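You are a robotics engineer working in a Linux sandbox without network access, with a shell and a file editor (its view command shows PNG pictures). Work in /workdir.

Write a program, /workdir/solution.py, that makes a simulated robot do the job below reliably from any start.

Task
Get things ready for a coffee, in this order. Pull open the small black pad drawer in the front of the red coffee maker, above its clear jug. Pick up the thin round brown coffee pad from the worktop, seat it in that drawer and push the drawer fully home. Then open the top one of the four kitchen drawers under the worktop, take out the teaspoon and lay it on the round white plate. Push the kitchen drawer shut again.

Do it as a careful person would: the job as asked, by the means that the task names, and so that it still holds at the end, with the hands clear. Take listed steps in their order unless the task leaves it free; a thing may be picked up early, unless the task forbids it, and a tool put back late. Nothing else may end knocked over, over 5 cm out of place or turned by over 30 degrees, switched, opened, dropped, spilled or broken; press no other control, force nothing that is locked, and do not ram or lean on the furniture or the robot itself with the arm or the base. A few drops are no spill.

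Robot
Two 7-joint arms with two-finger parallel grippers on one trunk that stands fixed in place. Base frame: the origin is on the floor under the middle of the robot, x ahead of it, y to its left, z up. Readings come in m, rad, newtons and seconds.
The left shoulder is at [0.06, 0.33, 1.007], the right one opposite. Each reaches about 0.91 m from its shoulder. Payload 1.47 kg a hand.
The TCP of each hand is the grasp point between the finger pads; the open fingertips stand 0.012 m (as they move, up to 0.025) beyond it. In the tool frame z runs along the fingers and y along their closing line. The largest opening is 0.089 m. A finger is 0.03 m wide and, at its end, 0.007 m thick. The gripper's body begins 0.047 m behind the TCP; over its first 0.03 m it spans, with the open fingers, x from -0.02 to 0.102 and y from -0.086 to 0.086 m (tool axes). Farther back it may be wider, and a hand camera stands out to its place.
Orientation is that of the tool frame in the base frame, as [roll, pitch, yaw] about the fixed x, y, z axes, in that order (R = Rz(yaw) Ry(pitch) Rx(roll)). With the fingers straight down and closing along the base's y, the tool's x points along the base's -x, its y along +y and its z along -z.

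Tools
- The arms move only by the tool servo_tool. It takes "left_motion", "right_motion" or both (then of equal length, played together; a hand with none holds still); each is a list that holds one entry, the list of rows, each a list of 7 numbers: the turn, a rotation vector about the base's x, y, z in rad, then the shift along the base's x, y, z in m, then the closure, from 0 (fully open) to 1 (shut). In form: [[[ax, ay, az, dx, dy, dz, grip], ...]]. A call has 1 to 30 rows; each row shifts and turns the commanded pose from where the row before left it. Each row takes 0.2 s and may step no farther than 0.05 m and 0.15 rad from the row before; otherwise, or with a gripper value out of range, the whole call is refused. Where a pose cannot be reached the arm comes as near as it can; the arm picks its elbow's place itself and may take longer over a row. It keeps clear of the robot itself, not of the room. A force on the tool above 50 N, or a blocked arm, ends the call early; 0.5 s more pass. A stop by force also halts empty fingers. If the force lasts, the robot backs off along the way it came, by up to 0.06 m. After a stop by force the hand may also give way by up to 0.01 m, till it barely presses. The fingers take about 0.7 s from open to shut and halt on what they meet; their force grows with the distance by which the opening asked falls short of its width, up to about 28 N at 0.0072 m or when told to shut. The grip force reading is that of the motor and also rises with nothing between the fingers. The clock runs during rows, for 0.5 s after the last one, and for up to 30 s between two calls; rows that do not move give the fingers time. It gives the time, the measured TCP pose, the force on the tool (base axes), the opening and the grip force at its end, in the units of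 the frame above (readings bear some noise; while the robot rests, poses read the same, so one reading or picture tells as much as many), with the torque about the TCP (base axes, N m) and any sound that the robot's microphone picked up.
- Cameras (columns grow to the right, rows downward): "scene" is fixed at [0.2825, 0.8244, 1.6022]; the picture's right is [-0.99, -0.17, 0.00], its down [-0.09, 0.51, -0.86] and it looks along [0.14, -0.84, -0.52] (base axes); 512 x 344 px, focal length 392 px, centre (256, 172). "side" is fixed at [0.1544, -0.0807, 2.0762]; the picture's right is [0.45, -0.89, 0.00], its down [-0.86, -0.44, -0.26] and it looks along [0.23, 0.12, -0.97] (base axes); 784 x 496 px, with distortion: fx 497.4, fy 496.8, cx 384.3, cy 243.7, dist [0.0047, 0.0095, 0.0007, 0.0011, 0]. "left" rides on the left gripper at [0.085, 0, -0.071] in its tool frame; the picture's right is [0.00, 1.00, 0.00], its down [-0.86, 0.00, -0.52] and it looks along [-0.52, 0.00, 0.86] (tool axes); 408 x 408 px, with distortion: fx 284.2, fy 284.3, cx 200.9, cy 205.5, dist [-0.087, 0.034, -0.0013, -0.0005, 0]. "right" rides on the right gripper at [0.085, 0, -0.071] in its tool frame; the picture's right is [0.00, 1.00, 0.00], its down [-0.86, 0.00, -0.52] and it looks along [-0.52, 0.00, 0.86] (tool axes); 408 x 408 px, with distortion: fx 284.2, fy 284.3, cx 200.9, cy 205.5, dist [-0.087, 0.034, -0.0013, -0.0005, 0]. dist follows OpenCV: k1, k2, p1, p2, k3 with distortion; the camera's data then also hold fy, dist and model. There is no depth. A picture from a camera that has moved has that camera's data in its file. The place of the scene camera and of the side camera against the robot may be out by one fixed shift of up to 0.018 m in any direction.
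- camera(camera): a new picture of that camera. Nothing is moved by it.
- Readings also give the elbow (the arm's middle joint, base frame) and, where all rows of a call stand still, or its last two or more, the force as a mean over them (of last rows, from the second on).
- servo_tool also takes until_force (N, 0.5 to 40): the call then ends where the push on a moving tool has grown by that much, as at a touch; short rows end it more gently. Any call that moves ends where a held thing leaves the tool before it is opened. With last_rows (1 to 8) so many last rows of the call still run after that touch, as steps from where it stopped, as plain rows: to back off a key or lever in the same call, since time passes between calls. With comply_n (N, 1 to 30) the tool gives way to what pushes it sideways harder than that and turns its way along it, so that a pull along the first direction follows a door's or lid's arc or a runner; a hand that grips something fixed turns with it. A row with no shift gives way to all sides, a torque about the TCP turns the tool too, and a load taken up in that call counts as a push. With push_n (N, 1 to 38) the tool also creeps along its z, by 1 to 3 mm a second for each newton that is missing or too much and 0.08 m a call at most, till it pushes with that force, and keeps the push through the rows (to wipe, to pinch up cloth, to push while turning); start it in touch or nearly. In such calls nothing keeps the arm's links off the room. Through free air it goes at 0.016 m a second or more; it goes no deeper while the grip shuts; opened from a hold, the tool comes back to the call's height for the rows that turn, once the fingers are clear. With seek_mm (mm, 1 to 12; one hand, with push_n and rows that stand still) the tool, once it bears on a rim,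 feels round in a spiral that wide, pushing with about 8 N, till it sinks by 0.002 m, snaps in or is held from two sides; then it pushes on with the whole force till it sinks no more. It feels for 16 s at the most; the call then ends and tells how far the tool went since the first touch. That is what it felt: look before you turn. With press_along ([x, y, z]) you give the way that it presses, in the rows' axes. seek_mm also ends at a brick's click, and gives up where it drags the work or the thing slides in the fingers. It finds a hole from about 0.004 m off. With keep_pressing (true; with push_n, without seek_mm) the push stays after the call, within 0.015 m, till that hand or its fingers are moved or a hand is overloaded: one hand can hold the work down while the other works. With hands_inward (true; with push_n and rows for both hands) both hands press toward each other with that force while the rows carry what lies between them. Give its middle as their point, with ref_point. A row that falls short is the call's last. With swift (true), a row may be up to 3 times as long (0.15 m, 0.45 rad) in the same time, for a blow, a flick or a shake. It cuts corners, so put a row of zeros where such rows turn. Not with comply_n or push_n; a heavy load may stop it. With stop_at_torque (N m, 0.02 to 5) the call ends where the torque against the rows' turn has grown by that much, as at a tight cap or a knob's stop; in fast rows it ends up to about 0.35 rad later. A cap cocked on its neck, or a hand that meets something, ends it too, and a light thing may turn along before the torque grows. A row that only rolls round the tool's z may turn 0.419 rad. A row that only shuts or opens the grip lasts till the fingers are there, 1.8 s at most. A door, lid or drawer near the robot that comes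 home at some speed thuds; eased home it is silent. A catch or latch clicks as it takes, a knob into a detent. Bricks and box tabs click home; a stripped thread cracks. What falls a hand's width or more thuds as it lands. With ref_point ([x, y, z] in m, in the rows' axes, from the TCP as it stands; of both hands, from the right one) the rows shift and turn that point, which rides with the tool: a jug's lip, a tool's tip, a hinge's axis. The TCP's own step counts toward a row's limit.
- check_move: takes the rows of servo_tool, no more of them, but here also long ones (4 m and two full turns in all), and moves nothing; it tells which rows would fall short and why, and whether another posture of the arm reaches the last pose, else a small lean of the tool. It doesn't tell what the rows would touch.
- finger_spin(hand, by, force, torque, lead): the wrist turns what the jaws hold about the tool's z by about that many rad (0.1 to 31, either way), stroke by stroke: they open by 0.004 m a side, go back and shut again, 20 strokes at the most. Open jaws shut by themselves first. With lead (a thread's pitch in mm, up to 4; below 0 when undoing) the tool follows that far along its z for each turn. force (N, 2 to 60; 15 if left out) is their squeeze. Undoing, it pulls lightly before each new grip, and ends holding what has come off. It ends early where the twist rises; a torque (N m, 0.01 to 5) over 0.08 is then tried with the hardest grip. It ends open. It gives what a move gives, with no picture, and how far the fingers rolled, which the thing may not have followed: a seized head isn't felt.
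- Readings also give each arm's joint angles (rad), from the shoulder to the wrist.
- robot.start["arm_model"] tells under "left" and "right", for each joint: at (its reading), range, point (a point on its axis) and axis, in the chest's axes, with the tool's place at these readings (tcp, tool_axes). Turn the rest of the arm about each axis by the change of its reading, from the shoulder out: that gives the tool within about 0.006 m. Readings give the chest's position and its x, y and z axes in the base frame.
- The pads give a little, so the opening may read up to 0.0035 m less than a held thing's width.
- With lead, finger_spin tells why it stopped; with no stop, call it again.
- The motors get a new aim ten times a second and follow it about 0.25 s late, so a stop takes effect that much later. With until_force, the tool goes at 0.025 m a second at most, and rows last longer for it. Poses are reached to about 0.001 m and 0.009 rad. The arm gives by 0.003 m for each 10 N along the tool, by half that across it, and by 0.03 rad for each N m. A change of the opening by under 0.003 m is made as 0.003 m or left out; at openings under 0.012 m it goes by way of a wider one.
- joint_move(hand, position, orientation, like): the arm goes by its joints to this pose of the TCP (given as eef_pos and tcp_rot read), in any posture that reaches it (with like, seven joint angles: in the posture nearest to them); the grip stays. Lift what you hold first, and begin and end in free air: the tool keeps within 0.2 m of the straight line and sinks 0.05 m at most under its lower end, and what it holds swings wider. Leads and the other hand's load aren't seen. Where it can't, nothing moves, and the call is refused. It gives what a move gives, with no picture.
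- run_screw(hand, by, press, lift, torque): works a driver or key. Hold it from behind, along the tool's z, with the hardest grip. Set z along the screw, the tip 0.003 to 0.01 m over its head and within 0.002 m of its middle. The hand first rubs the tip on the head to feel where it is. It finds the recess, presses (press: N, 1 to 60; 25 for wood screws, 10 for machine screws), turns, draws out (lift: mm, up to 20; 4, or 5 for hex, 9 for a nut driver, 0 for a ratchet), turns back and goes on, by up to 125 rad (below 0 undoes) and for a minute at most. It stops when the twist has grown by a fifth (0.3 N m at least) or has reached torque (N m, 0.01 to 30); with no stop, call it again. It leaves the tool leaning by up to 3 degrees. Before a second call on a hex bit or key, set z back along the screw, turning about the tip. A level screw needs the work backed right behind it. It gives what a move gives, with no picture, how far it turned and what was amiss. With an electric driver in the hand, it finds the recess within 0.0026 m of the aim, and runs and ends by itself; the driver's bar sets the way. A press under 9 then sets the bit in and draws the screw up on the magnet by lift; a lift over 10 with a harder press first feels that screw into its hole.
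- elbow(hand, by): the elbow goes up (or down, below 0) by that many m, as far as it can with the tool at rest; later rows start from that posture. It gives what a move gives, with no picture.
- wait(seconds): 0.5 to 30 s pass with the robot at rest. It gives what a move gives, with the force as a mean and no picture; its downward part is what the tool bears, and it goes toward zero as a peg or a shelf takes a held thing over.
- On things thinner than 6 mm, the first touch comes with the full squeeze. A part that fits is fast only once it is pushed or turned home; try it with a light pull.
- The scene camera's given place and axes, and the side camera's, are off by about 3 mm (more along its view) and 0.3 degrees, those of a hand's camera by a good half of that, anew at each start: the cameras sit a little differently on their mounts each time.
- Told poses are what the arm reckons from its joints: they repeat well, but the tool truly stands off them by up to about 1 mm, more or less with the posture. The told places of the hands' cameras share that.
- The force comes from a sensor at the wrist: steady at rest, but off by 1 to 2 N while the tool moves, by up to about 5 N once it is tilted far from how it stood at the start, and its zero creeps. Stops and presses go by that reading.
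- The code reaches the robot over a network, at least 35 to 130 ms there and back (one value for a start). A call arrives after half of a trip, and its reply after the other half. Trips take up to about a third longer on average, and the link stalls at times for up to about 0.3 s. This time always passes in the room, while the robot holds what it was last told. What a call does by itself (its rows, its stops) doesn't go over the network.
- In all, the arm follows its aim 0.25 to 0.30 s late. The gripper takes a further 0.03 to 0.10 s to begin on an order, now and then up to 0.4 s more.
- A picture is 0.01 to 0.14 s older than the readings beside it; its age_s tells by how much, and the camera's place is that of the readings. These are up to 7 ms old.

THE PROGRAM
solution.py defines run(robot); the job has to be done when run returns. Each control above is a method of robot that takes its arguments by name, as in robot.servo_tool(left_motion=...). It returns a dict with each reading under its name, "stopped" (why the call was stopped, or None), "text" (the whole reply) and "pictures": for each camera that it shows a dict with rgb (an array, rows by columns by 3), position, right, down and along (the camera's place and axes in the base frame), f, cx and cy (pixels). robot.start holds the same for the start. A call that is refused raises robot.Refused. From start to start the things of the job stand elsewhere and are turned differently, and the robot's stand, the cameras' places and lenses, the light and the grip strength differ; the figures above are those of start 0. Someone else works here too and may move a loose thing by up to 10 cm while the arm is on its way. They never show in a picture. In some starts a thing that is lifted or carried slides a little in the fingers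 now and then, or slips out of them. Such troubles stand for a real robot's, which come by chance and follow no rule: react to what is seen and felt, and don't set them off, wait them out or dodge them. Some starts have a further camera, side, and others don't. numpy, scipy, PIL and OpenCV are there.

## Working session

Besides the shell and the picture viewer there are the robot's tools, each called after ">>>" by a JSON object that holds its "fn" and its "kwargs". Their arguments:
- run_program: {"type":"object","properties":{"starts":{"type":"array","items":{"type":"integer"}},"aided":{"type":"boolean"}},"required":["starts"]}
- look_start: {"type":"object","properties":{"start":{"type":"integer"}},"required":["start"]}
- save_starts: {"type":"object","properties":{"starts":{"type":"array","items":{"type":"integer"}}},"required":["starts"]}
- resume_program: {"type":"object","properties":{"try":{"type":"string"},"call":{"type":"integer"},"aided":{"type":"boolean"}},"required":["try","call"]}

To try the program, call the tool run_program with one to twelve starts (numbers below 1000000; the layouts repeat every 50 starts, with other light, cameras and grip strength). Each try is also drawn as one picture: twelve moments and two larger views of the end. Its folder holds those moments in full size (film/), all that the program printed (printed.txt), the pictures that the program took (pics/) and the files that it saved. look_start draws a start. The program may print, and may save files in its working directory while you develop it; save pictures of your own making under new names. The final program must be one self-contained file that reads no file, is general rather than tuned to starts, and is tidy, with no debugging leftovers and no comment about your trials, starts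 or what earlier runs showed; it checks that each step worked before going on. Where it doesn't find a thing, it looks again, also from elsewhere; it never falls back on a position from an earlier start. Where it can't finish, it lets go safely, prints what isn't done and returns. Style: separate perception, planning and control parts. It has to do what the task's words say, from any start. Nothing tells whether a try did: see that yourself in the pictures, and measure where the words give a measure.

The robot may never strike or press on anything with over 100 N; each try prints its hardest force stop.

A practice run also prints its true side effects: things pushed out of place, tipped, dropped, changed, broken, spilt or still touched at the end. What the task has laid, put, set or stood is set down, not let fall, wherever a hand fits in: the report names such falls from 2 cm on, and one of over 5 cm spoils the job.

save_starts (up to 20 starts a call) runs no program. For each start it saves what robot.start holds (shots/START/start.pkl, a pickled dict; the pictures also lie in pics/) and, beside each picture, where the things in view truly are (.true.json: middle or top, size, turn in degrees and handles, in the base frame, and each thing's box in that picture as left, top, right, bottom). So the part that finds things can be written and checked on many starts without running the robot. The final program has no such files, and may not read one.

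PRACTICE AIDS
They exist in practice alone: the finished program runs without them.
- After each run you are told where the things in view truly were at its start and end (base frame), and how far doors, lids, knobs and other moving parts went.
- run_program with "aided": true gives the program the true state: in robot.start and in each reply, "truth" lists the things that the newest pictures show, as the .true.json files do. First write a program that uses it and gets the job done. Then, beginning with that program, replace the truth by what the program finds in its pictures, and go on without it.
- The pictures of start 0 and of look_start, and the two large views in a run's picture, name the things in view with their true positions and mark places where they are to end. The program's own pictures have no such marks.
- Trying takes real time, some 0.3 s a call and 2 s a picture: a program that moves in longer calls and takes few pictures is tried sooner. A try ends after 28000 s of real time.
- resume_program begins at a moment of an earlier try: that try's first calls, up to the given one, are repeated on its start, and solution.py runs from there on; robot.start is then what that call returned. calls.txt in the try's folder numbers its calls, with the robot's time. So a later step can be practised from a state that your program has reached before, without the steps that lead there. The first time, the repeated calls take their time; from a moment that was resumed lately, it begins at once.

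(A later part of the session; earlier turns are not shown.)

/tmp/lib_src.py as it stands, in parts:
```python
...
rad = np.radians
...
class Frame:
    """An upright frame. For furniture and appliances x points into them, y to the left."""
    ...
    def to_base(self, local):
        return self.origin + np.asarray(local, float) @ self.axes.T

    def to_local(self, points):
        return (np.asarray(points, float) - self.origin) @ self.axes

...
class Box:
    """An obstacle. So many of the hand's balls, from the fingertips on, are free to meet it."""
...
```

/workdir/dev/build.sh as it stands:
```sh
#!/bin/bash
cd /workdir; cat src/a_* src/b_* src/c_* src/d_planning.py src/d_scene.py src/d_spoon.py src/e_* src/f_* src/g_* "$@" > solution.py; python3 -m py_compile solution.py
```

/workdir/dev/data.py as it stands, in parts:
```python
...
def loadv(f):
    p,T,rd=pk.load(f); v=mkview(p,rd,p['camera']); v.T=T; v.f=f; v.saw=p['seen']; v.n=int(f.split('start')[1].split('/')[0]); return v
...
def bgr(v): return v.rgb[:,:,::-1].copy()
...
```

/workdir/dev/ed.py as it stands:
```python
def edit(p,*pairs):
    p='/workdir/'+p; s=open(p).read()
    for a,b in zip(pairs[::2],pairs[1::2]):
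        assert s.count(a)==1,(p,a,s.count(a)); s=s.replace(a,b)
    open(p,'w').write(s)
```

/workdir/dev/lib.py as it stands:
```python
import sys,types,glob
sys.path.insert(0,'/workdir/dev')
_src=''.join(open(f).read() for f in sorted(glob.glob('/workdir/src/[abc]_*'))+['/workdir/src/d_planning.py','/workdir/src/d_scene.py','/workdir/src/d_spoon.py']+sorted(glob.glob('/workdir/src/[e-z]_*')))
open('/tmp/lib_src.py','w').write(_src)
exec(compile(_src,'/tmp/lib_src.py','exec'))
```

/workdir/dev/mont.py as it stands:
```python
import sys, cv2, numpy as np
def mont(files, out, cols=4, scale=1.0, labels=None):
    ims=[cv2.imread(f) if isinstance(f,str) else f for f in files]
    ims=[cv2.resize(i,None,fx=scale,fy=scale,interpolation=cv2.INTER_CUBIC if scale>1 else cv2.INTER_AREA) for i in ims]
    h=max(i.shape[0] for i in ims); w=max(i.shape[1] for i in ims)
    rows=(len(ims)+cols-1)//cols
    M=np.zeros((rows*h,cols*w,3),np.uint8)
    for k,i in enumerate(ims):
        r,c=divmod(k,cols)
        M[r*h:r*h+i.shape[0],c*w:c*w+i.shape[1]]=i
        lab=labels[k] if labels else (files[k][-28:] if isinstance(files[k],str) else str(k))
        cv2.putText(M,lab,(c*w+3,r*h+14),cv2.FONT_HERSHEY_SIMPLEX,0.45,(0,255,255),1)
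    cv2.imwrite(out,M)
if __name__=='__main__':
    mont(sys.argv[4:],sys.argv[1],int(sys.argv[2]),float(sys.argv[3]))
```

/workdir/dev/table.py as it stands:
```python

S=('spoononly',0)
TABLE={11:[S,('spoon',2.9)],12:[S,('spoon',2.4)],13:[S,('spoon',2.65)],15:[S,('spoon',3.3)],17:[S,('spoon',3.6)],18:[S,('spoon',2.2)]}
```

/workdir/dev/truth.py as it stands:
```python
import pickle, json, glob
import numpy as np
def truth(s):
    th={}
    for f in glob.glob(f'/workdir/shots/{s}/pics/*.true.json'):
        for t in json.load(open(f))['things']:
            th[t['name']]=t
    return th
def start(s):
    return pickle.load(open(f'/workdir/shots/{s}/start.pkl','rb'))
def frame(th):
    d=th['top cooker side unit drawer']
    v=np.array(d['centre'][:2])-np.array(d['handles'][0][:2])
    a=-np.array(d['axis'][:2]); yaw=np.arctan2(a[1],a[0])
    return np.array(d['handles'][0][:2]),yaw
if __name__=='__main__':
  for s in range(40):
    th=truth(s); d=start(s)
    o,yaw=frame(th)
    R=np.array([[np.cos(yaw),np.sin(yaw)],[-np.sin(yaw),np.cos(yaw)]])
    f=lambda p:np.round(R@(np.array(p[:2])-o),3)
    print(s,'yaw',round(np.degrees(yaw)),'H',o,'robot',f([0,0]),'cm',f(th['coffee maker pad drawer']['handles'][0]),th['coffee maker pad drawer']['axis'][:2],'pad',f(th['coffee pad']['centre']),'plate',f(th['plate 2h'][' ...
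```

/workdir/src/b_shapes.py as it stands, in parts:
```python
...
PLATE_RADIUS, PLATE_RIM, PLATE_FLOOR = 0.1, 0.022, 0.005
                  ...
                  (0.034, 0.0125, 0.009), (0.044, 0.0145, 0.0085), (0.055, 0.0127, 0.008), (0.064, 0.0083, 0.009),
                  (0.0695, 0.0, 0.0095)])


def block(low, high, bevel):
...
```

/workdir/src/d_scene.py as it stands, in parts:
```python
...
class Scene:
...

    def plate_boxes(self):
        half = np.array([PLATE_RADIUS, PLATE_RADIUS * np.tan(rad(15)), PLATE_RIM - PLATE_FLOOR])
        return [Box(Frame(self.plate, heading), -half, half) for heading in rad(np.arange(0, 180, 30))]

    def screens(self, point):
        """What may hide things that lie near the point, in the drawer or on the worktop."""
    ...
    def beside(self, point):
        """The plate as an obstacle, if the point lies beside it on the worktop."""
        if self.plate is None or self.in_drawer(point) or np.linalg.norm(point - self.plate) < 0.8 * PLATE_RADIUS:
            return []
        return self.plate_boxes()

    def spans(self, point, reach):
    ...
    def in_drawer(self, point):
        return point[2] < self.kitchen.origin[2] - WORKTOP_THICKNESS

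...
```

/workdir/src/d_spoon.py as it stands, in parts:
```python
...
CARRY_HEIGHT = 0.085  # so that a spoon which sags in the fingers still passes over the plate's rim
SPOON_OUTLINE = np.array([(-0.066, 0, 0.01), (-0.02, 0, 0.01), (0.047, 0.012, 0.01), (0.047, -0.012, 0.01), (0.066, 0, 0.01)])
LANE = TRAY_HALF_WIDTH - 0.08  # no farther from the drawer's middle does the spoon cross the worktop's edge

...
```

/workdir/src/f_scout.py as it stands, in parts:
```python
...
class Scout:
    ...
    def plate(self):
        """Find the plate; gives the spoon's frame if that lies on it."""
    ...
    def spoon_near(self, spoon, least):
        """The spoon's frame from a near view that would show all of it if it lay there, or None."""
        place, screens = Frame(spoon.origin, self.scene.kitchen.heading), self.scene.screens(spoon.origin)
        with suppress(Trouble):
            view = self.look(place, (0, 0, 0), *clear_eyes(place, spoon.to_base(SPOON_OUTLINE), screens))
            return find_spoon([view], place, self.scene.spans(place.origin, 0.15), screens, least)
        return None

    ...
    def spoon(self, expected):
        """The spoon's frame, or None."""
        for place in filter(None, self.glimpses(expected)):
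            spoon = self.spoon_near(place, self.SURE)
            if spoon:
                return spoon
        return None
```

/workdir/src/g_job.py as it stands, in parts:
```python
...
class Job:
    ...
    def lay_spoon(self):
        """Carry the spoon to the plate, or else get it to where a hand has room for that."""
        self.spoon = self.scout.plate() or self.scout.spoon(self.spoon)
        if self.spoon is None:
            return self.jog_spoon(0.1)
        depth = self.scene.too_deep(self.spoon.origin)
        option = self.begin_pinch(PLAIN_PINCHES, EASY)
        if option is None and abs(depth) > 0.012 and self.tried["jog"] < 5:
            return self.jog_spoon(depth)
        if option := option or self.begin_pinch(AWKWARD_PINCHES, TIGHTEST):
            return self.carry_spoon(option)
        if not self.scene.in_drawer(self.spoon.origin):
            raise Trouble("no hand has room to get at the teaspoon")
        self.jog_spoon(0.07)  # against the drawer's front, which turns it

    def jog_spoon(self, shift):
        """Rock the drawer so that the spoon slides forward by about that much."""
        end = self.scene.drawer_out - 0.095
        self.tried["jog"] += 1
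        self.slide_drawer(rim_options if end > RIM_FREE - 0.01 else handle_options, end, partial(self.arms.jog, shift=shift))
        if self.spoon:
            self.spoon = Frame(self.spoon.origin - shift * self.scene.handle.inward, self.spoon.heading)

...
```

>>> {"fn": "run_program", "kwargs": {"starts": [11,12,13,15,17,18], "aided": true}}

```text
start 11: the program ran to its end; ended at 390 s after 216 calls; force stops 0; side effects: none; picture: runs/035_start11/film.png
truly, at the start (base frame, m): coffee maker pad drawer middle [0.714, -0.05, 1.09], slid to -0.0 (shut 0.0, open 0.115); coffee pad middle [0.567, 0.05, 0.915], turned -119.0 degrees; coffee basket top [0.725, -0.05, 1.083], turned -90.0 degrees; top cooker side unit drawer middle [0.675, 0.143, 0.778], slid to 0.0 (shut 0.0, open 0.475); plate 2h top [0.55, -0.22, 0.915], turned 0.0 degrees; coffee pad dish middle [0.55, 0.2, 0.922], turned -90.0 degrees; plate middle [0.55, -0.22, 0.921], turned 0.0 degrees
truly, at the end (base frame, m): coffee maker pad drawer middle [0.714, -0.05, 1.09], slid to 0.0 (shut 0.0, open 0.115); coffee pad middle [0.567, 0.05, 0.915], turned -119.0 degrees; top cooker side unit drawer middle [0.675, 0.143, 0.778], slid to 0.0 (shut 0.0, open 0.475); teaspoon middle [0.549, -0.22, 0.926], turned 156.0 degrees; plate 2h top [0.55, -0.22, 0.915], turned 0.0 degrees; coffee pad dish middle [0.55, 0.2, 0.922], turned -90.0 degrees; toaster browning dial middle [0.642, 0.37, 0.948], turned to 100.0 degrees (shut 0.0, open 250.0); second cooker side unit drawer middle [0.675, 0.143, 0.635], slid to 0.0 (shut 0.0, open 0.475); plate middle [0.55, -0.22, 0.921], turned 0.0 degrees; coffee jug middle [0.704, -0.05, 0.992], turned -90.0 degrees
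truly, parts that move: coffee maker pad drawer slides from 0 (shut) to 115 (open) mm: -0 at the start, -0 to -0 on the way, 0 at the end; top cooker side unit drawer slides from 0 (shut) to 475 (open) mm: 0 at the start, 0 to 298.6 on the way, 0 at the end; coffee maker switch turns from -10 (shut) to 10 (open) degrees: -10 at the start, -10 to -10 on the way, -10 at the end; toaster browning dial turns from 0 (shut) to 250 (open) degrees: 100 at the start, 100 to 100 on the way, 100 at the end; toaster lever slides from 0 (shut) to 76 (open) mm: -0 at the start, -0 to -0 on the way, -0 at the end; second cooker side unit drawer slides from 0 (shut) to 475 (open) mm: 0 at the start, 0 to 0 on the way, 0 at the end; third cooker side unit drawer slides from 0 (shut) to 475 (open) mm: 0 at the start, 0 to 0 on the way, 0 at the end; egg boiler switch turns from -10 (shut) to 10 (open) degrees: -10 at the start, -10 to -10 on the way, -10 at the end
Trying to lay: the teaspoon did not get to the plate.
undone []

start 12: the program ran to its end; ended at 360 s after 177 calls; force stops 0; side effects: none; picture: runs/035_start12/film.png
truly, at the start (base frame, m): coffee maker pad drawer middle [0.764, -0.05, 1.09], slid to -0.0 (shut 0.0, open 0.115); coffee pad middle [0.577, 0.082, 0.915], turned 28.0 degrees; coffee basket top [0.775, -0.05, 1.083], turned -90.0 degrees; top cooker side unit drawer middle [0.725, 0.143, 0.778], slid to 0.0 (shut 0.0, open 0.475); plate 2h top [0.567, -0.293, 0.915], turned -175.0 degrees
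truly, at the end (base frame, m): coffee maker pad drawer middle [0.764, -0.05, 1.09], slid to -0.0 (shut 0.0, open 0.115); coffee pad middle [0.577, 0.082, 0.915], turned 28.0 degrees; top cooker side unit drawer middle [0.725, 0.143, 0.778], slid to 0.0 (shut 0.0, open 0.475); teaspoon middle [0.548, -0.303, 0.928], turned -135.0 degrees; plate 2h top [0.567, -0.293, 0.915], turned -174.0 degrees; coffee pad dish middle [0.6, 0.2, 0.922], turned -90.0 degrees; toaster browning dial middle [0.692, 0.37, 0.948], turned to 100.0 degrees (shut 0.0, open 250.0); second cooker side unit drawer middle [0.725, 0.143, 0.635], slid to 0.0 (shut 0.0, open 0.475); toaster cancel button middle [0.695, 0.43, 0.948], slid to -0.0 (shut 0.0, open 0.002); coffee jug middle [0.754, -0.05, 0.992], turned -90.0 degrees
truly, parts that move: coffee maker pad drawer slides from 0 (shut) to 115 (open) mm: -0 at the start, -0 to -0 on the way, -0 at the end; top cooker side unit drawer slides from 0 (shut) to 475 (open) mm: 0 at the start, 0 to 349.5 on the way, 0 at the end; egg boiler switch turns from -10 (shut) to 10 (open) degrees: -10 at the start, -10 to -10 on the way, -10 at the end; coffee maker switch turns from -10 (shut) to 10 (open) degrees: -10 at the start, -10 to -10 on the way, -10 at the end; toaster browning dial turns from 0 (shut) to 250 (open) degrees: 100 at the start, 100 to 100 on the way, 100 at the end; toaster cancel button slides from 0 (shut) to 2 (open) mm: -0 at the start, -0 to -0 on the way, -0 at the end; toaster lever slides from 0 (shut) to 76 (open) mm: -0 at the start, -0 to -0 on the way, -0 at the end; second cooker side unit drawer slides from 0 (shut) to 475 (open) mm: 0 at the start, 0 to 0 on the way, 0 at the end
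Trying to lay: the teaspoon did not get to the plate.
undone []

start 13: the program ran to its end; ended at 367 s after 188 calls; force stops 0; side effects: none; picture: runs/035_start13/film.png
truly, at the start (base frame, m): coffee maker pad drawer middle [0.814, -0.05, 1.09], slid to -0.0 (shut 0.0, open 0.115); coffee pad middle [0.623, 0.066, 0.915], turned -124.0 degrees; coffee basket top [0.825, -0.05, 1.083], turned -90.0 degrees; top cooker side unit drawer middle [0.775, 0.143, 0.778], slid to 0.0 (shut 0.0, open 0.475); plate 2h top [0.65, -0.22, 0.915], turned 0.0 degrees
truly, at the end (base frame, m): coffee maker pad drawer middle [0.814, -0.05, 1.09], slid to 0.0 (shut 0.0, open 0.115); coffee pad middle [0.623, 0.066, 0.915], turned -124.0 degrees; top cooker side unit drawer middle [0.775, 0.143, 0.778], slid to 0.0 (shut 0.0, open 0.475); teaspoon middle [0.648, -0.223, 0.927], turned -16.0 degrees; plate 2h top [0.65, -0.22, 0.915], turned 0.0 degrees; coffee pad dish middle [0.65, 0.2, 0.922], turned -90.0 degrees; toaster browning dial middle [0.742, 0.37, 0.948], turned to 100.0 degrees (shut 0.0, open 250.0); second cooker side unit drawer middle [0.775, 0.143, 0.635], slid to 0.0 (shut 0.0, open 0.475); plate middle [0.65, -0.22, 0.921], turned 0.0 degrees; coffee jug middle [0.804, -0.05, 0.992], turned -90.0 degrees
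truly, parts that move: coffee maker pad drawer slides from 0 (shut) to 115 (open) mm: -0 at the start, -0 to -0 on the way, 0 at the end; top cooker side unit drawer slides from 0 (shut) to 475 (open) mm: 0 at the start, 0 to 400.2 on the way, 0 at the end; egg boiler switch turns from -10 (shut) to 10 (open) degrees: -10 at the start, -10 to -10 on the way, -10 at the end; coffee maker switch turns from -10 (shut) to 10 (open) degrees: -10 at the start, -10 to -10 on the way, -10 at the end; toaster browning dial turns from 0 (shut) to 250 (open) degrees: 100 at the start, 100 to 100 on the way, 100 at the end; second cooker side unit drawer slides from 0 (shut) to 475 (open) mm: 0 at the start, 0 to 0 on the way, 0 at the end; third cooker side unit drawer slides from 0 (shut) to 475 (open) mm: 0 at the start, 0 to 0 on the way, 0 at the end
Trying to lay: the teaspoon did not get to the plate.
undone []

start 15: the program ran to its end; ended at 314 s after 170 calls; force stops 0; side effects: none; picture: runs/035_start15/film.png
truly, at the start (base frame, m): coffee maker pad drawer middle [0.764, -0.05, 1.09], slid to -0.0 (shut 0.0, open 0.115); coffee pad middle [0.636, 0.067, 0.915], turned 118.0 degrees; coffee basket top [0.775, -0.05, 1.083], turned -90.0 degrees; top cooker side unit drawer middle [0.725, 0.143, 0.778], slid to 0.0 (shut 0.0, open 0.475); plate 2h top [0.573, -0.208, 0.915], turned 99.0 degrees
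truly, at the end (base frame, m): coffee maker pad drawer middle [0.764, -0.05, 1.09], slid to -0.0 (shut 0.0, open 0.115); coffee pad middle [0.636, 0.067, 0.915], turned 118.0 degrees; top cooker side unit drawer middle [0.725, 0.143, 0.778], slid to 0.0 (shut 0.0, open 0.475); teaspoon middle [0.574, -0.2, 0.927], turned -15.0 degrees; plate 2h top [0.573, -0.208, 0.915], turned 99.0 degrees; coffee pad dish middle [0.6, 0.2, 0.922], turned -90.0 degrees; toaster browning dial middle [0.692, 0.37, 0.948], turned to 100.0 degrees (shut 0.0, open 250.0); plate middle [0.573, -0.208, 0.921], turned 99.0 degrees; second cooker side unit drawer middle [0.725, 0.143, 0.635], slid to 0.0 (shut 0.0, open 0.475); toaster cancel button middle [0.695, 0.43, 0.948], slid to -0.0 (shut 0.0, open 0.002); coffee jug middle [0.754, -0.05, 0.992], turned -90.0 degrees
truly, parts that move: coffee maker pad drawer slides from 0 (shut) to 115 (open) mm: -0 at the start, -0 to -0 on the way, -0 at the end; top cooker side unit drawer slides from 0 (shut) to 475 (open) mm: 0 at the start, 0 to 347.5 on the way, 0 at the end; egg boiler switch turns from -10 (shut) to 10 (open) degrees: -10 at the start, -10 to -10 on the way, -10 at the end; coffee maker switch turns from -10 (shut) to 10 (open) degrees: -10 at the start, -10 to -10 on the way, -10 at the end; toaster browning dial turns from 0 (shut) to 250 (open) degrees: 100 at the start, 100 to 100 on the way, 100 at the end; toaster cancel button slides from 0 (shut) to 2 (open) mm: -0 at the start, -0 to -0 on the way, -0 at the end; toaster lever slides from 0 (shut) to 76 (open) mm: -0 at the start, -0 to -0 on the way, -0 at the end; second cooker side unit drawer slides from 0 (shut) to 475 (open) mm: 0 at the start, 0 to 0 on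 the way, 0 at the end
Trying to lay: the teaspoon did not get to the plate.
undone []

start 17: the program ran to its end; ended at 285 s after 160 calls; force stops 0; side effects: teaspoon was dropped, not set down; teaspoon was let fall 6 cm into its place; picture: runs/035_start17/film.png
truly, at the start (base frame, m): coffee maker pad drawer middle [0.764, -0.05, 1.09], slid to -0.0 (shut 0.0, open 0.115); coffee pad middle [0.628, 0.072, 0.915], turned 122.0 degrees; coffee basket top [0.775, -0.05, 1.083], turned -90.0 degrees; top cooker side unit drawer middle [0.725, 0.143, 0.778], slid to -0.0 (shut 0.0, open 0.475); plate 2h top [0.6, -0.22, 0.915], turned 0.0 degrees
truly, at the end (base frame, m): coffee maker pad drawer middle [0.764, -0.05, 1.09], slid to 0.0 (shut 0.0, open 0.115); coffee pad middle [0.628, 0.072, 0.915], turned 122.0 degrees; top cooker side unit drawer middle [0.725, 0.143, 0.778], slid to 0.0 (shut 0.0, open 0.475); teaspoon middle [0.57, -0.144, 0.931], turned -29.0 degrees; plate 2h top [0.6, -0.22, 0.915], turned 0.0 degrees; coffee pad dish middle [0.6, 0.2, 0.922], turned -90.0 degrees; toaster browning dial middle [0.692, 0.37, 0.948], turned to 100.0 degrees (shut 0.0, open 250.0); second cooker side unit drawer middle [0.725, 0.143, 0.635], slid to 0.0 (shut 0.0, open 0.475); plate middle [0.6, -0.22, 0.921], turned 0.0 degrees; toaster cancel button middle [0.695, 0.43, 0.948], slid to -0.0 (shut 0.0, open 0.002); coffee jug middle [0.754, -0.05, 0.992], turned -90.0 degrees
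truly, parts that move: coffee maker pad drawer slides from 0 (shut) to 115 (open) mm: -0 at the start, -0 to -0 on the way, 0 at the end; top cooker side unit drawer slides from 0 (shut) to 475 (open) mm: -0 at the start, -0 to 349.1 on the way, 0 at the end; egg boiler switch turns from -10 (shut) to 10 (open) degrees: -10 at the start, -10 to -10 on the way, -10 at the end; coffee maker switch turns from -10 (shut) to 10 (open) degrees: -10 at the start, -10 to -10 on the way, -10 at the end; toaster browning dial turns from 0 (shut) to 250 (open) degrees: 100 at the start, 100 to 100 on the way, 100 at the end; toaster cancel button slides from 0 (shut) to 2 (open) mm: -0 at the start, -0 to -0 on the way, -0 at the end; toaster lever slides from 0 (shut) to 76 (open) mm: -0 at the start, -0 to -0 on the way, -0 at the end; second cooker side unit drawer slides from 0 (shut) to 475 (open) mm: 0 at the start, 0 to 0 on the way, 0 at the end
Trying to lay: the teaspoon did not get to the plate.
Trying to lay: no hand has room to get at the teaspoon.
Trying to lay: no hand has room to get at the teaspoon.
Trying to lay: no hand has room to get at the teaspoon.
Trying to lay: no hand has room to get at the teaspoon.
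Trying to lay: no hand has room to get at the teaspoon.
undone []

start 18: the program ran to its end; ended at 411 s after 209 calls; force stops 0; side effects: none; picture: runs/035_start18/film.png
truly, at the start (base frame, m): coffee maker pad drawer middle [0.764, 0.0, 1.09], slid to -0.0 (shut 0.0, open 0.115); coffee pad middle [0.554, 0.129, 0.915], turned 71.0 degrees; coffee basket top [0.775, 0.0, 1.083], turned -90.0 degrees; top cooker side unit drawer middle [0.725, 0.193, 0.778], slid to 0.0 (shut 0.0, open 0.475); plate 2h top [0.574, -0.233, 0.915], turned 5.0 degrees; coffee pad dish middle [0.6, 0.25, 0.922], turned -90.0 degrees
truly, at the end (base frame, m): coffee maker pad drawer middle [0.764, 0.0, 1.09], slid to -0.0 (shut 0.0, open 0.115); coffee pad middle [0.554, 0.129, 0.915], turned 71.0 degrees; top cooker side unit drawer middle [0.725, 0.193, 0.778], slid to 0.0 (shut 0.0, open 0.475); teaspoon middle [0.583, -0.235, 0.928], turned 64.0 degrees; plate 2h top [0.574, -0.233, 0.915], turned 5.0 degrees; coffee pad dish middle [0.6, 0.25, 0.922], turned -90.0 degrees; toaster browning dial middle [0.692, 0.42, 0.948], turned to 100.0 degrees (shut 0.0, open 250.0); second cooker side unit drawer middle [0.725, 0.193, 0.635], slid to 0.0 (shut 0.0, open 0.475); coffee jug middle [0.754, 0.0, 0.992], turned -90.0 degrees
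truly, parts that move: coffee maker pad drawer slides from 0 (shut) to 115 (open) mm: -0 at the start, -0 to -0 on the way, -0 at the end; top cooker side unit drawer slides from 0 (shut) to 475 (open) mm: 0 at the start, 0 to 348.9 on the way, 0 at the end; coffee maker switch turns from -10 (shut) to 10 (open) degrees: -10 at the start, -10 to -10 on the way, -10 at the end; toaster browning dial turns from 0 (shut) to 250 (open) degrees: 100 at the start, 100 to 100 on the way, 100 at the end; toaster lever slides from 0 (shut) to 76 (open) mm: -0 at the start, -0 to -0 on the way, -0 at the end; second cooker side unit drawer slides from 0 (shut) to 475 (open) mm: 0 at the start, 0 to 0 on the way, 0 at the end; third cooker side unit drawer slides from 0 (shut) to 475 (open) mm: 0 at the start, 0 to 0 on the way, 0 at the end; egg boiler switch turns from -10 (shut) to 10 (open) degrees: -10 at the start, -10 to -10 on the way, -10 at the end
Trying to lay: the teaspoon did not get to the plate.
undone []
```

```bash
cd /workdir && for n in 11 12 13 15 17 18; do echo == $n; sed -n '/INJECT (.spoon., /,$p' runs/035_start$n/log.txt | grep -E "STEP|SPOON|NOPLAN|PLAN|  !|score|PLATE|JOG" | cut -c1-110 | head -16; done; cd dev; python3 - <<'E'
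from data import *
fs=sorted(glob.glob('/workdir/runs/035_start17/*_plate.pkl'))[1:2]+[sorted(glob.glob(f'/workdir/runs/035_start{n}/*_spoonnear.pkl'))[-1] for n in (11,12,15)]
mont([bgr(loadv(f)) for f in fs],'/workdir/view/a.png',4,0.8,labels=[' ']*4)
E
```

```text
== 11
STEP lay 4 t 272.1
    score 0.1 least 0.21
  PLATE err [2, 0, 0] None
    score 0.51 least 0.21
  SPOON err ([-2, 0, -7], -1) spoon [60, -177, 121] yaw 155 tilt 18 out 295
  PLAN right Pinch [-0.012, 0.0, 0.0, 3.142, 0.0] 0.75 free 10 cpu 61
  PLATEBELOW err [2, -1, 0] 18
    score 0.61 least 0.21
  PLATE err [-1, 1, 0] [-1, 0, 0]
STEP shut 1 t 327.3
== 12
STEP lay 2 t 188.8
    score 0.1 least 0.21
  PLATE err [-2, -1, 2] None
    score 0.31 least 0.21
  SPOON err ([-23, 0, -6], 2) spoon [-135, -160, -31] yaw -126 tilt 13 out 349
  PLAN right Pinch [-0.012, 0.0, 0.0, 0.0, 0.0] 0.0 free 44 cpu 69
  PLATEBELOW err [-1, 2, 2] 13
    score 0.74 least 0.21
  PLATE err [-2, -1, 2] [-18, -14, 0]
STEP shut 1 t 289.8
== 13
STEP lay 2 t 183.7
    score 0.1 least 0.21
  PLATE err [-1, -1, 2] None
    score 0.11 least 0.21
  SPOON err None spoon [-67, -124, -31] yaw 5 tilt 13 out 400
    score 0.63 least 0.11
    score 0.59 least 0.21
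  SPOON err ([0, 0, -6], 2) spoon [-67, -124, -31] yaw 5 tilt 13 out 400
  PLAN right Pinch [-0.012, 0.262, 0.0, 0.0, 0.0] 0.37 free 48 cpu 75
  PLATEBELOW err [-2, 6, 2] 13
    score 0.56 least 0.21
  PLATE err [-1, -2, 2] [1, -3, 0]
STEP shut 1 t 296.5
== 15
STEP lay 2 t 180.2
    score 0.08 least 0.21
  PLATE err [-1, 1, 0] None
    score 0.27 least 0.21
  SPOON err ([2, 0, -7], -2) spoon [78, -199, 121] yaw -6 tilt 18 out 349
  PLAN right Pinch [-0.012, 0.0, 0.0, 0.0, 0.0] 0.85 free 10 cpu 48
  PLATEBELOW err [1, 2, 0] 18
    score 0.63 least 0.21
  PLATE err [-2, 1, 0] [6, 7, 0]
STEP shut 1 t 243.9
== 17
STEP lay 2 t 183.3
    score 0.35 least 0.21
  PLATE err [0, 1, 1] [-28, 78, 0]
STEP lay 3 t 188.2
    score 0.37 least 0.21
  PLATE err [0, 1, 1] [-28, 76, 0]
STEP lay 4 t 194.2
    score 0.37 least 0.21
  PLATE err [0, 1, 1] [-26, 80, 0]
STEP lay 5 t 200.2
    score 0.33 least 0.21
  PLATE err [0, 1, 1] [-28, 77, 0]
STEP lay 6 t 206.6
    score 0.35 least 0.21
  PLATE err [0, 1, 1] [-26, 80, 0]
STEP shut 1 t 212.8
== 18
STEP lay 2 t 198.1
    score 0.1 least 0.21
  PLATE err [-1, 2, -2] None
    score 0.54 least 0.21
  SPOON err ([2, 1, -11], 4) spoon [-87, -202, -26] yaw 28 tilt 176 out 349
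  JOG 14 out 349
STEP lay 3 t 240.7
    score 0.1 least 0.21
  PLATE err [4, 1, -2] None
    score 0.48 least 0.21
  SPOON err ([-2, 1, -11], 5) spoon [-89, -202, -26] yaw 28 tilt 176 out 349
  PLAN left Pinch [-0.012, -0.349, -0.279, 0.0, 0.0] 1.64 free 14 cpu 74
  PLATEBELOW err [2, 0, -2] 104
    score 0.35 least 0.21
  PLATE err [1, 1, -2] [13, 7, 0]
STEP shut 1 t 333.7
```

View /workdir/view/a.png

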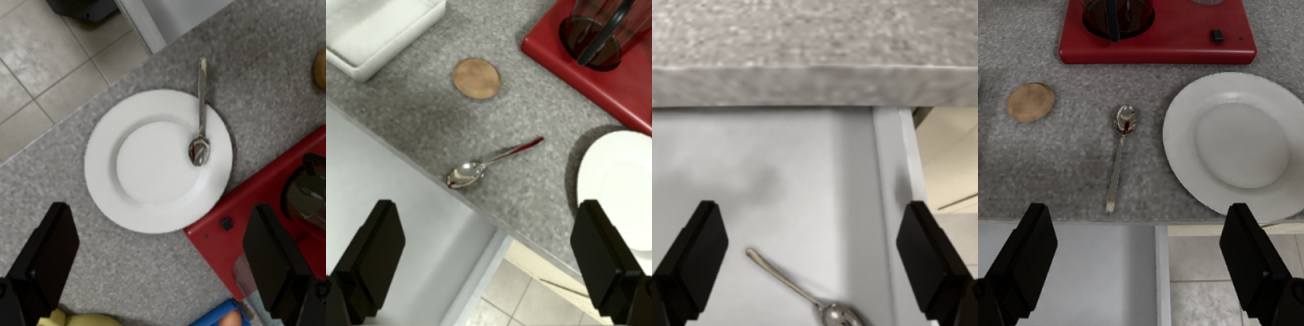

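```bash
cd /workdir/dev && python3 - <<'E'
from ed import edit
edit('src/d_scene.py',
'''        if self.plate is None or self.in_drawer(point) or np.linalg.norm(point - self.plate) < 0.8 * PLATE_RADIUS:
            return []
        return self.plate_boxes()
''','''        if self.plate is None or abs(self.kitchen.to_local(point)[2]) > PLATE_FLOOR / 2:
            return []
        half = np.array([PLATE_RADIUS, PLATE_RADIUS * np.tan(rad(15)), PLATE_RIM - PLATE_FLOOR])
        return [Box(Frame(self.plate, heading), -half, half) for heading in rad(np.arange(0, 180, 30))]

    def settled(self, spoon):
        """The spoon's frame, raised if it lies across the plate's rim."""
        radii = np.linalg.norm(spoon.to_base(SPOON_OUTLINE) - self.plate, axis=1)
        if radii.min() < PLATE_RADIUS - 0.005 < radii.max():
            return Frame(np.append(spoon.origin[:2], self.plate[2] + (PLATE_RIM - PLATE_FLOOR) / 2), spoon.heading)
        return spoon
''',
'''    def plate_boxes(self):
        half = np.array([PLATE_RADIUS, PLATE_RADIUS * np.tan(rad(15)), PLATE_RIM - PLATE_FLOOR])
        return [Box(Frame(self.plate, heading), -half, half) for heading in rad(np.arange(0, 180, 30))]

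''','')
edit('src/d_spoon.py','''SPOON_OUTLINE = np.array([(-0.066, 0, 0.01), (-0.02, 0, 0.01), (0.047, 0.012, 0.01), (0.047, -0.012, 0.01), (0.066, 0, 0.01)])
''','')
edit('src/b_shapes.py','''(0.0695, 0.0, 0.0095)])
''','''(0.0695, 0.0, 0.0095)])
SPOON_OUTLINE = np.array([(-0.066, 0, 0.01), (-0.02, 0, 0.01), (0.047, 0.012, 0.01), (0.047, -0.012, 0.01), (0.066, 0, 0.01)])
''')
edit('src/f_scout.py',
'''            spoon = self.spoon_near(place, self.SURE)
            if spoon:
                return spoon
''','''            spoon = self.spoon_near(place, self.SURE)
            if spoon and np.linalg.norm(spoon.origin - place.origin) > 0.04:
                spoon = self.spoon_near(spoon, self.SURE)
            if spoon:
                return spoon
''')
edit('src/g_job.py',
'''            return self.jog_spoon(0.1)
''','''            return self.jog_spoon(0.1)
        self.spoon = self.scene.settled(self.spoon)
''')
open('/workdir/dev/table.py','w').write('''
S=('spoononly',0)
TABLE={17:[S,('spoon',3.6)],30:[('spoon',3.5)],31:[('spoon',3.8)]}
''')
E
./build.sh dev/hooks2.py dev/table.py dev/inject.py
```

```text
(no output)
```

>>> {"fn": "run_program", "kwargs": {"starts": [17,30,31,33,34,36,37,38,39], "aided": true}}

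```text
start 17: the program ran to its end; ended at 399 s after 212 calls; force stops 0; side effects: none; picture: runs/036_start17/film.png
truly, at the start (base frame, m): coffee maker pad drawer middle [0.764, -0.05, 1.09], slid to -0.0 (shut 0.0, open 0.115); coffee pad middle [0.628, 0.072, 0.915], turned 122.0 degrees; coffee basket top [0.775, -0.05, 1.083], turned -90.0 degrees; top cooker side unit drawer middle [0.725, 0.143, 0.778], slid to -0.0 (shut 0.0, open 0.475); plate 2h top [0.6, -0.22, 0.915], turned 0.0 degrees
truly, at the end (base frame, m): coffee maker pad drawer middle [0.764, -0.05, 1.09], slid to 0.0 (shut 0.0, open 0.115); coffee pad middle [0.628, 0.072, 0.915], turned 122.0 degrees; top cooker side unit drawer middle [0.725, 0.143, 0.778], slid to 0.0 (shut 0.0, open 0.475); teaspoon middle [0.595, -0.217, 0.926], turned -50.0 degrees; plate 2h top [0.598, -0.22, 0.915], turned -2.0 degrees; coffee pad dish middle [0.6, 0.2, 0.922], turned -90.0 degrees; toaster browning dial middle [0.692, 0.37, 0.948], turned to 100.0 degrees (shut 0.0, open 250.0); second cooker side unit drawer middle [0.725, 0.143, 0.635], slid to 0.0 (shut 0.0, open 0.475); plate middle [0.598, -0.22, 0.921], turned -2.0 degrees; toaster cancel button middle [0.695, 0.43, 0.948], slid to -0.0 (shut 0.0, open 0.002); coffee jug middle [0.754, -0.05, 0.992], turned -90.0 degrees
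truly, parts that move: coffee maker pad drawer slides from 0 (shut) to 115 (open) mm: -0 at the start, -0 to -0 on the way, 0 at the end; top cooker side unit drawer slides from 0 (shut) to 475 (open) mm: -0 at the start, -0 to 347.4 on the way, 0 at the end; egg boiler switch turns from -10 (shut) to 10 (open) degrees: -10 at the start, -10 to -10 on the way, -10 at the end; coffee maker switch turns from -10 (shut) to 10 (open) degrees: -10 at the start, -10 to -10 on the way, -10 at the end; toaster browning dial turns from 0 (shut) to 250 (open) degrees: 100 at the start, 100 to 100 on the way, 100 at the end; toaster cancel button slides from 0 (shut) to 2 (open) mm: -0 at the start, -0 to -0 on the way, -0 at the end; toaster lever slides from 0 (shut) to 76 (open) mm: -0 at the start, -0 to -0 on the way, -0 at the end; second cooker side unit drawer slides from 0 (shut) to 475 (open) mm: 0 at the start, 0 to 0 on the way, 0 at the end
Trying to lay: the teaspoon did not get to the plate.
Trying to lay: the fingers missed the teaspoon.
undone []

start 30: the program ran to its end; ended at 472 s after 269 calls; force stops 0; side effects: none; picture: runs/036_start30/film.png
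truly, at the start (base frame, m): coffee maker pad drawer middle [0.714, -0.05, 1.09], slid to -0.0 (shut 0.0, open 0.115); coffee pad middle [0.536, 0.066, 0.915], turned 84.0 degrees; coffee basket top [0.725, -0.05, 1.083], turned -90.0 degrees; top cooker side unit drawer middle [0.675, 0.143, 0.778], slid to 0.0 (shut 0.0, open 0.475); plate 2h top [0.55, -0.22, 0.915], turned 0.0 degrees; tongs middle [0.495, -0.675, 0.925], turned 95.0 degrees
truly, at the end (base frame, m): coffee maker pad drawer middle [0.714, -0.05, 1.09], slid to 0.0 (shut 0.0, open 0.115); coffee pad middle [0.725, -0.051, 1.089], turned 83.0 degrees; top cooker side unit drawer middle [0.675, 0.143, 0.778], slid to 0.0 (shut 0.0, open 0.475); teaspoon middle [0.543, -0.217, 0.926], turned -77.0 degrees; plate 2h top [0.55, -0.22, 0.915], turned 0.0 degrees
truly, parts that move: coffee maker pad drawer slides from 0 (shut) to 115 (open) mm: -0 at the start, -0 to 110.5 on the way, 0 at the end; top cooker side unit drawer slides from 0 (shut) to 475 (open) mm: 0 at the start, 0 to 300.6 on the way, 0 at the end; egg boiler switch turns from -10 (shut) to 10 (open) degrees: -10 at the start, -10 to -10 on the way, -10 at the end; coffee maker switch turns from -10 (shut) to 10 (open) degrees: -10 at the start, -10 to -10 on the way, -10 at the end; coffee maker socket switch turns from -10 (shut) to 10 (open) degrees: 10 at the start, 10 to 10 on the way, 10 at the end; toaster browning dial turns from 0 (shut) to 250 (open) degrees: 100 at the start, 100 to 100 on the way, 100 at the end; second cooker side unit drawer slides from 0 (shut) to 475 (open) mm: 0 at the start, 0 to 0 on the way, 0 at the end; toaster lever slides from 0 (shut) to 76 (open) mm: -0 at the start, -0 to -0 on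 the way, -0 at the end
Trying to lay the teaspoon on the plate: the teaspoon did not get to the plate.
undone []

start 31: the program ran to its end; ended at 454 s after 245 calls; force stops 0; side effects: teaspoon was dropped, not set down; teaspoon was let fall 5 cm into its place; picture: runs/036_start31/film.png
truly, at the start (base frame, m): coffee maker pad drawer middle [0.764, -0.1, 1.09], slid to -0.0 (shut 0.0, open 0.115); coffee pad middle [0.621, 0.003, 0.915], turned -17.0 degrees; coffee basket top [0.775, -0.1, 1.083], turned -90.0 degrees; top cooker side unit drawer middle [0.725, 0.093, 0.778], slid to 0.0 (shut 0.0, open 0.475); plate 2h top [0.6, -0.27, 0.915], turned 0.0 degrees; plate middle [0.6, -0.27, 0.921], turned 0.0 degrees
truly, at the end (base frame, m): coffee maker pad drawer middle [0.764, -0.1, 1.09], slid to 0.0 (shut 0.0, open 0.115); coffee pad middle [0.774, -0.101, 1.089], turned -17.0 degrees; top cooker side unit drawer middle [0.725, 0.093, 0.778], slid to 0.0 (shut 0.0, open 0.475); teaspoon middle [0.597, -0.267, 0.926], turned -39.0 degrees; plate 2h top [0.6, -0.27, 0.915], turned 0.0 degrees
truly, parts that move: coffee maker pad drawer slides from 0 (shut) to 115 (open) mm: -0 at the start, -0 to 111.8 on the way, 0 at the end; top cooker side unit drawer slides from 0 (shut) to 475 (open) mm: 0 at the start, 0 to 348.3 on the way, 0 at the end; egg boiler switch turns from -10 (shut) to 10 (open) degrees: -10 at the start, -10 to -10 on the way, -10 at the end; coffee maker switch turns from -10 (shut) to 10 (open) degrees: -10 at the start, -10 to -10 on the way, -10 at the end; coffee maker socket switch turns from -10 (shut) to 10 (open) degrees: 10 at the start, 10 to 10 on the way, 10 at the end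; toaster browning dial turns from 0 (shut) to 250 (open) degrees: 100 at the start, 100 to 100 on the way, 100 at the end; toaster cancel button slides from 0 (shut) to 2 (open) mm: -0 at the start, -0 to -0 on the way, -0 at the end; toaster lever slides from 0 (shut) to 76 (open) mm: -0 at the start, -0 to -0 on the way, -0 at the end
Trying to lay the teaspoon on the plate: the teaspoon did not come up.
Trying to lay the teaspoon on the plate: the teaspoon did not get to the plate.
undone []

start 33: the program ran to its end; ended at 412 s after 221 calls; force stops 0; side effects: none; picture: runs/036_start33/film.png
truly, at the start (base frame, m): coffee maker pad drawer middle [0.864, 0.05, 1.09], slid to -0.0 (shut 0.0, open 0.115); coffee pad middle [0.643, 0.182, 0.915], turned -32.0 degrees; coffee basket top [0.875, 0.05, 1.083], turned -90.0 degrees; top cooker side unit drawer middle [0.825, 0.243, 0.778], slid to 0.0 (shut 0.0, open 0.475); plate 2h top [0.655, -0.183, 0.915], turned 0.0 degrees
truly, at the end (base frame, m): coffee maker pad drawer middle [0.864, 0.05, 1.09], slid to 0.0 (shut 0.0, open 0.115); coffee pad middle [0.873, 0.048, 1.089], turned -55.0 degrees; top cooker side unit drawer middle [0.825, 0.243, 0.778], slid to 0.0 (shut 0.0, open 0.475); teaspoon middle [0.655, -0.182, 0.927], turned 9.0 degrees; plate 2h top [0.655, -0.183, 0.915], turned 0.0 degrees
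truly, parts that move: coffee maker pad drawer slides from 0 (shut) to 115 (open) mm: -0 at the start, -0 to 111.3 on the way, 0 at the end; top cooker side unit drawer slides from 0 (shut) to 475 (open) mm: 0 at the start, 0 to 417.7 on the way, 0 at the end; coffee maker switch turns from -10 (shut) to 10 (open) degrees: -10 at the start, -10 to -10 on the way, -10 at the end; coffee maker socket switch turns from -10 (shut) to 10 (open) degrees: 10 at the start, 10 to 10 on the way, 10 at the end; toaster browning dial turns from 0 (shut) to 250 (open) degrees: 100 at the start, 100 to 100 on the way, 100 at the end; second cooker side unit drawer slides from 0 (shut) to 475 (open) mm: 0 at the start, 0 to 0 on the way, 0 at the end; toaster cancel button slides from 0 (shut) to 2 (open) mm: -0 at the start, -0 to -0 on the way, -0 at the end; third cooker side unit drawer slides from 0 (shut) to 475 (open) mm: 0 at the start, 0 to 0 on the way, 0 at the end
undone []

start 34: the program ran to its end; ended at 405 s after 240 calls; force stops 0; side effects: none; picture: runs/036_start34/film.png
truly, at the start (base frame, m): coffee maker pad drawer middle [0.764, -0.1, 1.09], slid to -0.0 (shut 0.0, open 0.115); coffee pad middle [0.632, 0.014, 0.915], turned -164.0 degrees; coffee basket top [0.775, -0.1, 1.083], turned -90.0 degrees; top cooker side unit drawer middle [0.725, 0.093, 0.778], slid to 0.0 (shut 0.0, open 0.475); plate 2h top [0.572, -0.195, 0.915], turned 88.0 degrees
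truly, at the end (base frame, m): coffee maker pad drawer middle [0.764, -0.099, 1.09], slid to 0.0 (shut 0.0, open 0.115); coffee pad middle [0.775, -0.099, 1.089], turned -165.0 degrees; top cooker side unit drawer middle [0.725, 0.093, 0.778], slid to 0.0001 (shut 0.0, open 0.475); teaspoon middle [0.57, -0.194, 0.926], turned -20.0 degrees; plate 2h top [0.572, -0.195, 0.915], turned 88.0 degrees
truly, parts that move: coffee maker pad drawer slides from 0 (shut) to 115 (open) mm: -0 at the start, -0 to 110.8 on the way, 0 at the end; top cooker side unit drawer slides from 0 (shut) to 475 (open) mm: 0 at the start, 0 to 350.5 on the way, 0.1 at the end; egg boiler switch turns from -10 (shut) to 10 (open) degrees: -10 at the start, -10 to -10 on the way, -10 at the end; coffee maker switch turns from -10 (shut) to 10 (open) degrees: -10 at the start, -10 to -10 on the way, -10 at the end; coffee maker socket switch turns from -10 (shut) to 10 (open) degrees: 10 at the start, 10 to 10 on the way, 10 at the end; toaster browning dial turns from 0 (shut) to 250 (open) degrees: 100 at the start, 100 to 100 on the way, 100 at the end; toaster cancel button slides from 0 (shut) to 2 (open) mm: -0 at the start, -0 to -0 on the way, -0 at the end; toaster lever slides from 0 (shut) to 76 (open) mm: -0 at the start, -0 to -0 on the way, -0 at the end
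undone []

start 36: the program ran to its end; ended at 362 s after 209 calls; force stops 0; side effects: none; picture: runs/036_start36/film.png
truly, at the start (base frame, m): coffee maker pad drawer middle [0.814, -0.05, 1.09], slid to -0.0 (shut 0.0, open 0.115); coffee pad middle [0.63, 0.064, 0.915], turned -48.0 degrees; coffee basket top [0.825, -0.05, 1.083], turned -90.0 degrees; top cooker side unit drawer middle [0.775, 0.143, 0.778], slid to 0.0 (shut 0.0, open 0.475); plate 2h top [0.65, -0.22, 0.915], turned 0.0 degrees
truly, at the end (base frame, m): coffee maker pad drawer middle [0.814, -0.05, 1.09], slid to 0.0 (shut 0.0, open 0.115); coffee pad middle [0.824, -0.048, 1.089], turned -47.0 degrees; top cooker side unit drawer middle [0.775, 0.143, 0.778], slid to 0.0 (shut 0.0, open 0.475); teaspoon middle [0.653, -0.222, 0.926], turned 145.0 degrees; plate 2h top [0.649, -0.22, 0.915], turned 0.0 degrees
truly, parts that move: coffee maker pad drawer slides from 0 (shut) to 115 (open) mm: -0 at the start, -0 to 110.2 on the way, 0 at the end; top cooker side unit drawer slides from 0 (shut) to 475 (open) mm: 0 at the start, 0 to 398.9 on the way, 0 at the end; coffee maker switch turns from -10 (shut) to 10 (open) degrees: -10 at the start, -10 to -10 on the way, -10 at the end; toaster browning dial turns from 0 (shut) to 250 (open) degrees: 100 at the start, 100 to 100 on the way, 100 at the end; coffee maker socket switch turns from -10 (shut) to 10 (open) degrees: 10 at the start, 10 to 10 on the way, 10 at the end; second cooker side unit drawer slides from 0 (shut) to 475 (open) mm: 0 at the start, 0 to 0 on the way, 0 at the end; toaster lever slides from 0 (shut) to 76 (open) mm: -0 at the start, -0 to -0 on the way, -0 at the end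; third cooker side unit drawer slides from 0 (shut) to 475 (open) mm: 0 at the start, 0 to 0 on the way, 0 at the end
undone []

start 37: the program ran to its end; ended at 477 s after 262 calls; force stops 0; side effects: none; picture: runs/036_start37/film.png
truly, at the start (base frame, m): coffee maker pad drawer middle [0.714, -0.05, 1.09], slid to -0.0 (shut 0.0, open 0.115); coffee pad middle [0.485, 0.077, 0.915], turned 142.0 degrees; coffee basket top [0.725, -0.05, 1.083], turned -90.0 degrees; top cooker side unit drawer middle [0.675, 0.143, 0.778], slid to 0.0 (shut 0.0, open 0.475); plate 2h top [0.514, -0.257, 0.915], turned -7.0 degrees; tongs middle [0.495, -0.675, 0.925], turned 95.0 degrees; coffee pad dish middle [0.55, 0.2, 0.922], turned -90.0 degrees
truly, at the end (base frame, m): coffee maker pad drawer middle [0.714, -0.052, 1.09], slid to 0.0 (shut 0.0, open 0.115); coffee pad middle [0.722, -0.053, 1.089], turned 98.0 degrees; top cooker side unit drawer middle [0.675, 0.143, 0.778], slid to 0.0 (shut 0.0, open 0.475); teaspoon middle [0.509, -0.258, 0.926], turned 47.0 degrees; plate 2h top [0.514, -0.257, 0.915], turned -7.0 degrees
truly, parts that move: coffee maker pad drawer slides from 0 (shut) to 115 (open) mm: -0 at the start, -0 to 110.3 on the way, 0 at the end; top cooker side unit drawer slides from 0 (shut) to 475 (open) mm: 0 at the start, 0 to 301.3 on the way, 0 at the end; egg boiler switch turns from -10 (shut) to 10 (open) degrees: -10 at the start, -10 to -10 on the way, -10 at the end; coffee maker switch turns from -10 (shut) to 10 (open) degrees: -10 at the start, -10 to -10 on the way, -10 at the end; toaster lever slides from 0 (shut) to 76 (open) mm: -0 at the start, -0 to -0 on the way, -0 at the end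; coffee maker socket switch turns from -10 (shut) to 10 (open) degrees: 10 at the start, 10 to 10 on the way, 10 at the end; second cooker side unit drawer slides from 0 (shut) to 475 (open) mm: 0 at the start, 0 to 0 on the way, 0 at the end; toaster browning dial turns from 0 (shut) to 250 (open) degrees: 100 at the start, 100 to 100 on the way, 100 at the end
Trying to lay the teaspoon on the plate: the teaspoon did not come up.
undone []

start 38: the program ran to its end; ended at 415 s after 239 calls; force stops 0; side effects: none; picture: runs/036_start38/film.png
truly, at the start (base frame, m): coffee maker pad drawer middle [0.764, -0.05, 1.09], slid to -0.0 (shut 0.0, open 0.115); coffee pad middle [0.543, 0.063, 0.915], turned 54.0 degrees; coffee basket top [0.775, -0.05, 1.083], turned -90.0 degrees; top cooker side unit drawer middle [0.725, 0.143, 0.778], slid to 0.0 (shut 0.0, open 0.475); plate 2h top [0.555, -0.292, 0.915], turned -2.0 degrees
truly, at the end (base frame, m): coffee maker pad drawer middle [0.763, -0.049, 1.09], slid to 0.0 (shut 0.0, open 0.115); coffee pad middle [0.775, -0.045, 1.089], turned 56.0 degrees; top cooker side unit drawer middle [0.725, 0.143, 0.778], slid to 0.0 (shut 0.0, open 0.475); teaspoon middle [0.552, -0.288, 0.927], turned 149.0 degrees; plate 2h top [0.555, -0.292, 0.915], turned -2.0 degrees
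truly, parts that move: coffee maker pad drawer slides from 0 (shut) to 115 (open) mm: -0 at the start, -0 to 109.6 on the way, 0 at the end; top cooker side unit drawer slides from 0 (shut) to 475 (open) mm: 0 at the start, 0 to 349.4 on the way, 0 at the end; egg boiler switch turns from -10 (shut) to 10 (open) degrees: -10 at the start, -10 to -10 on the way, -10 at the end; coffee maker switch turns from -10 (shut) to 10 (open) degrees: -10 at the start, -10 to -10 on the way, -10 at the end; toaster browning dial turns from 0 (shut) to 250 (open) degrees: 100 at the start, 100 to 100 on the way, 100 at the end; toaster cancel button slides from 0 (shut) to 2 (open) mm: -0 at the start, -0 to -0 on the way, -0 at the end; toaster lever slides from 0 (shut) to 76 (open) mm: -0 at the start, -0 to -0 on the way, -0 at the end; coffee maker socket switch turns from -10 (shut) to 10 (open) degrees: 10 at the start, 10 to 10 on the way, 10 at the end
undone []

start 39: the program ran to its end; ended at 386 s after 215 calls; force stops 0; side effects: none; picture: runs/036_start39/film.png
truly, at the start (base frame, m): coffee maker pad drawer middle [0.764, -0.05, 1.09], slid to -0.0 (shut 0.0, open 0.115); coffee pad middle [0.543, 0.084, 0.915], turned -137.0 degrees; coffee basket top [0.775, -0.05, 1.083], turned -90.0 degrees; top cooker side unit drawer middle [0.725, 0.143, 0.778], slid to 0.0 (shut 0.0, open 0.475); plate 2h top [0.557, -0.088, 0.915], turned 92.0 degrees; plate middle [0.557, -0.088, 0.921], turned 92.0 degrees; coffee pad dish middle [0.6, 0.2, 0.922], turned -90.0 degrees
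truly, at the end (base frame, m): coffee maker pad drawer middle [0.763, -0.048, 1.09], slid to 0.0 (shut 0.0, open 0.115); coffee pad middle [0.775, -0.047, 1.089], turned 154.0 degrees; top cooker side unit drawer middle [0.725, 0.143, 0.778], slid to 0.0 (shut 0.0, open 0.475); teaspoon middle [0.557, -0.09, 0.926], turned 42.0 degrees; plate 2h top [0.557, -0.088, 0.915], turned 92.0 degrees
truly, parts that move: coffee maker pad drawer slides from 0 (shut) to 115 (open) mm: -0 at the start, -0 to 111.5 on the way, 0 at the end; top cooker side unit drawer slides from 0 (shut) to 475 (open) mm: 0 at the start, 0 to 346.1 on the way, 0 at the end; coffee maker switch turns from -10 (shut) to 10 (open) degrees: -10 at the start, -10 to -10 on the way, -10 at the end; toaster browning dial turns from 0 (shut) to 250 (open) degrees: 100 at the start, 100 to 100 on the way, 100 at the end; toaster lever slides from 0 (shut) to 76 (open) mm: -0 at the start, -0 to -0 on the way, -0 at the end; coffee maker socket switch turns from -10 (shut) to 10 (open) degrees: 10 at the start, 10 to 10 on the way, 10 at the end; second cooker side unit drawer slides from 0 (shut) to 475 (open) mm: 0 at the start, 0 to 0 on the way, 0 at the end; egg boiler switch turns from -10 (shut) to 10 (open) degrees: -10 at the start, -10 to -10 on the way, -10 at the end
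undone []
```

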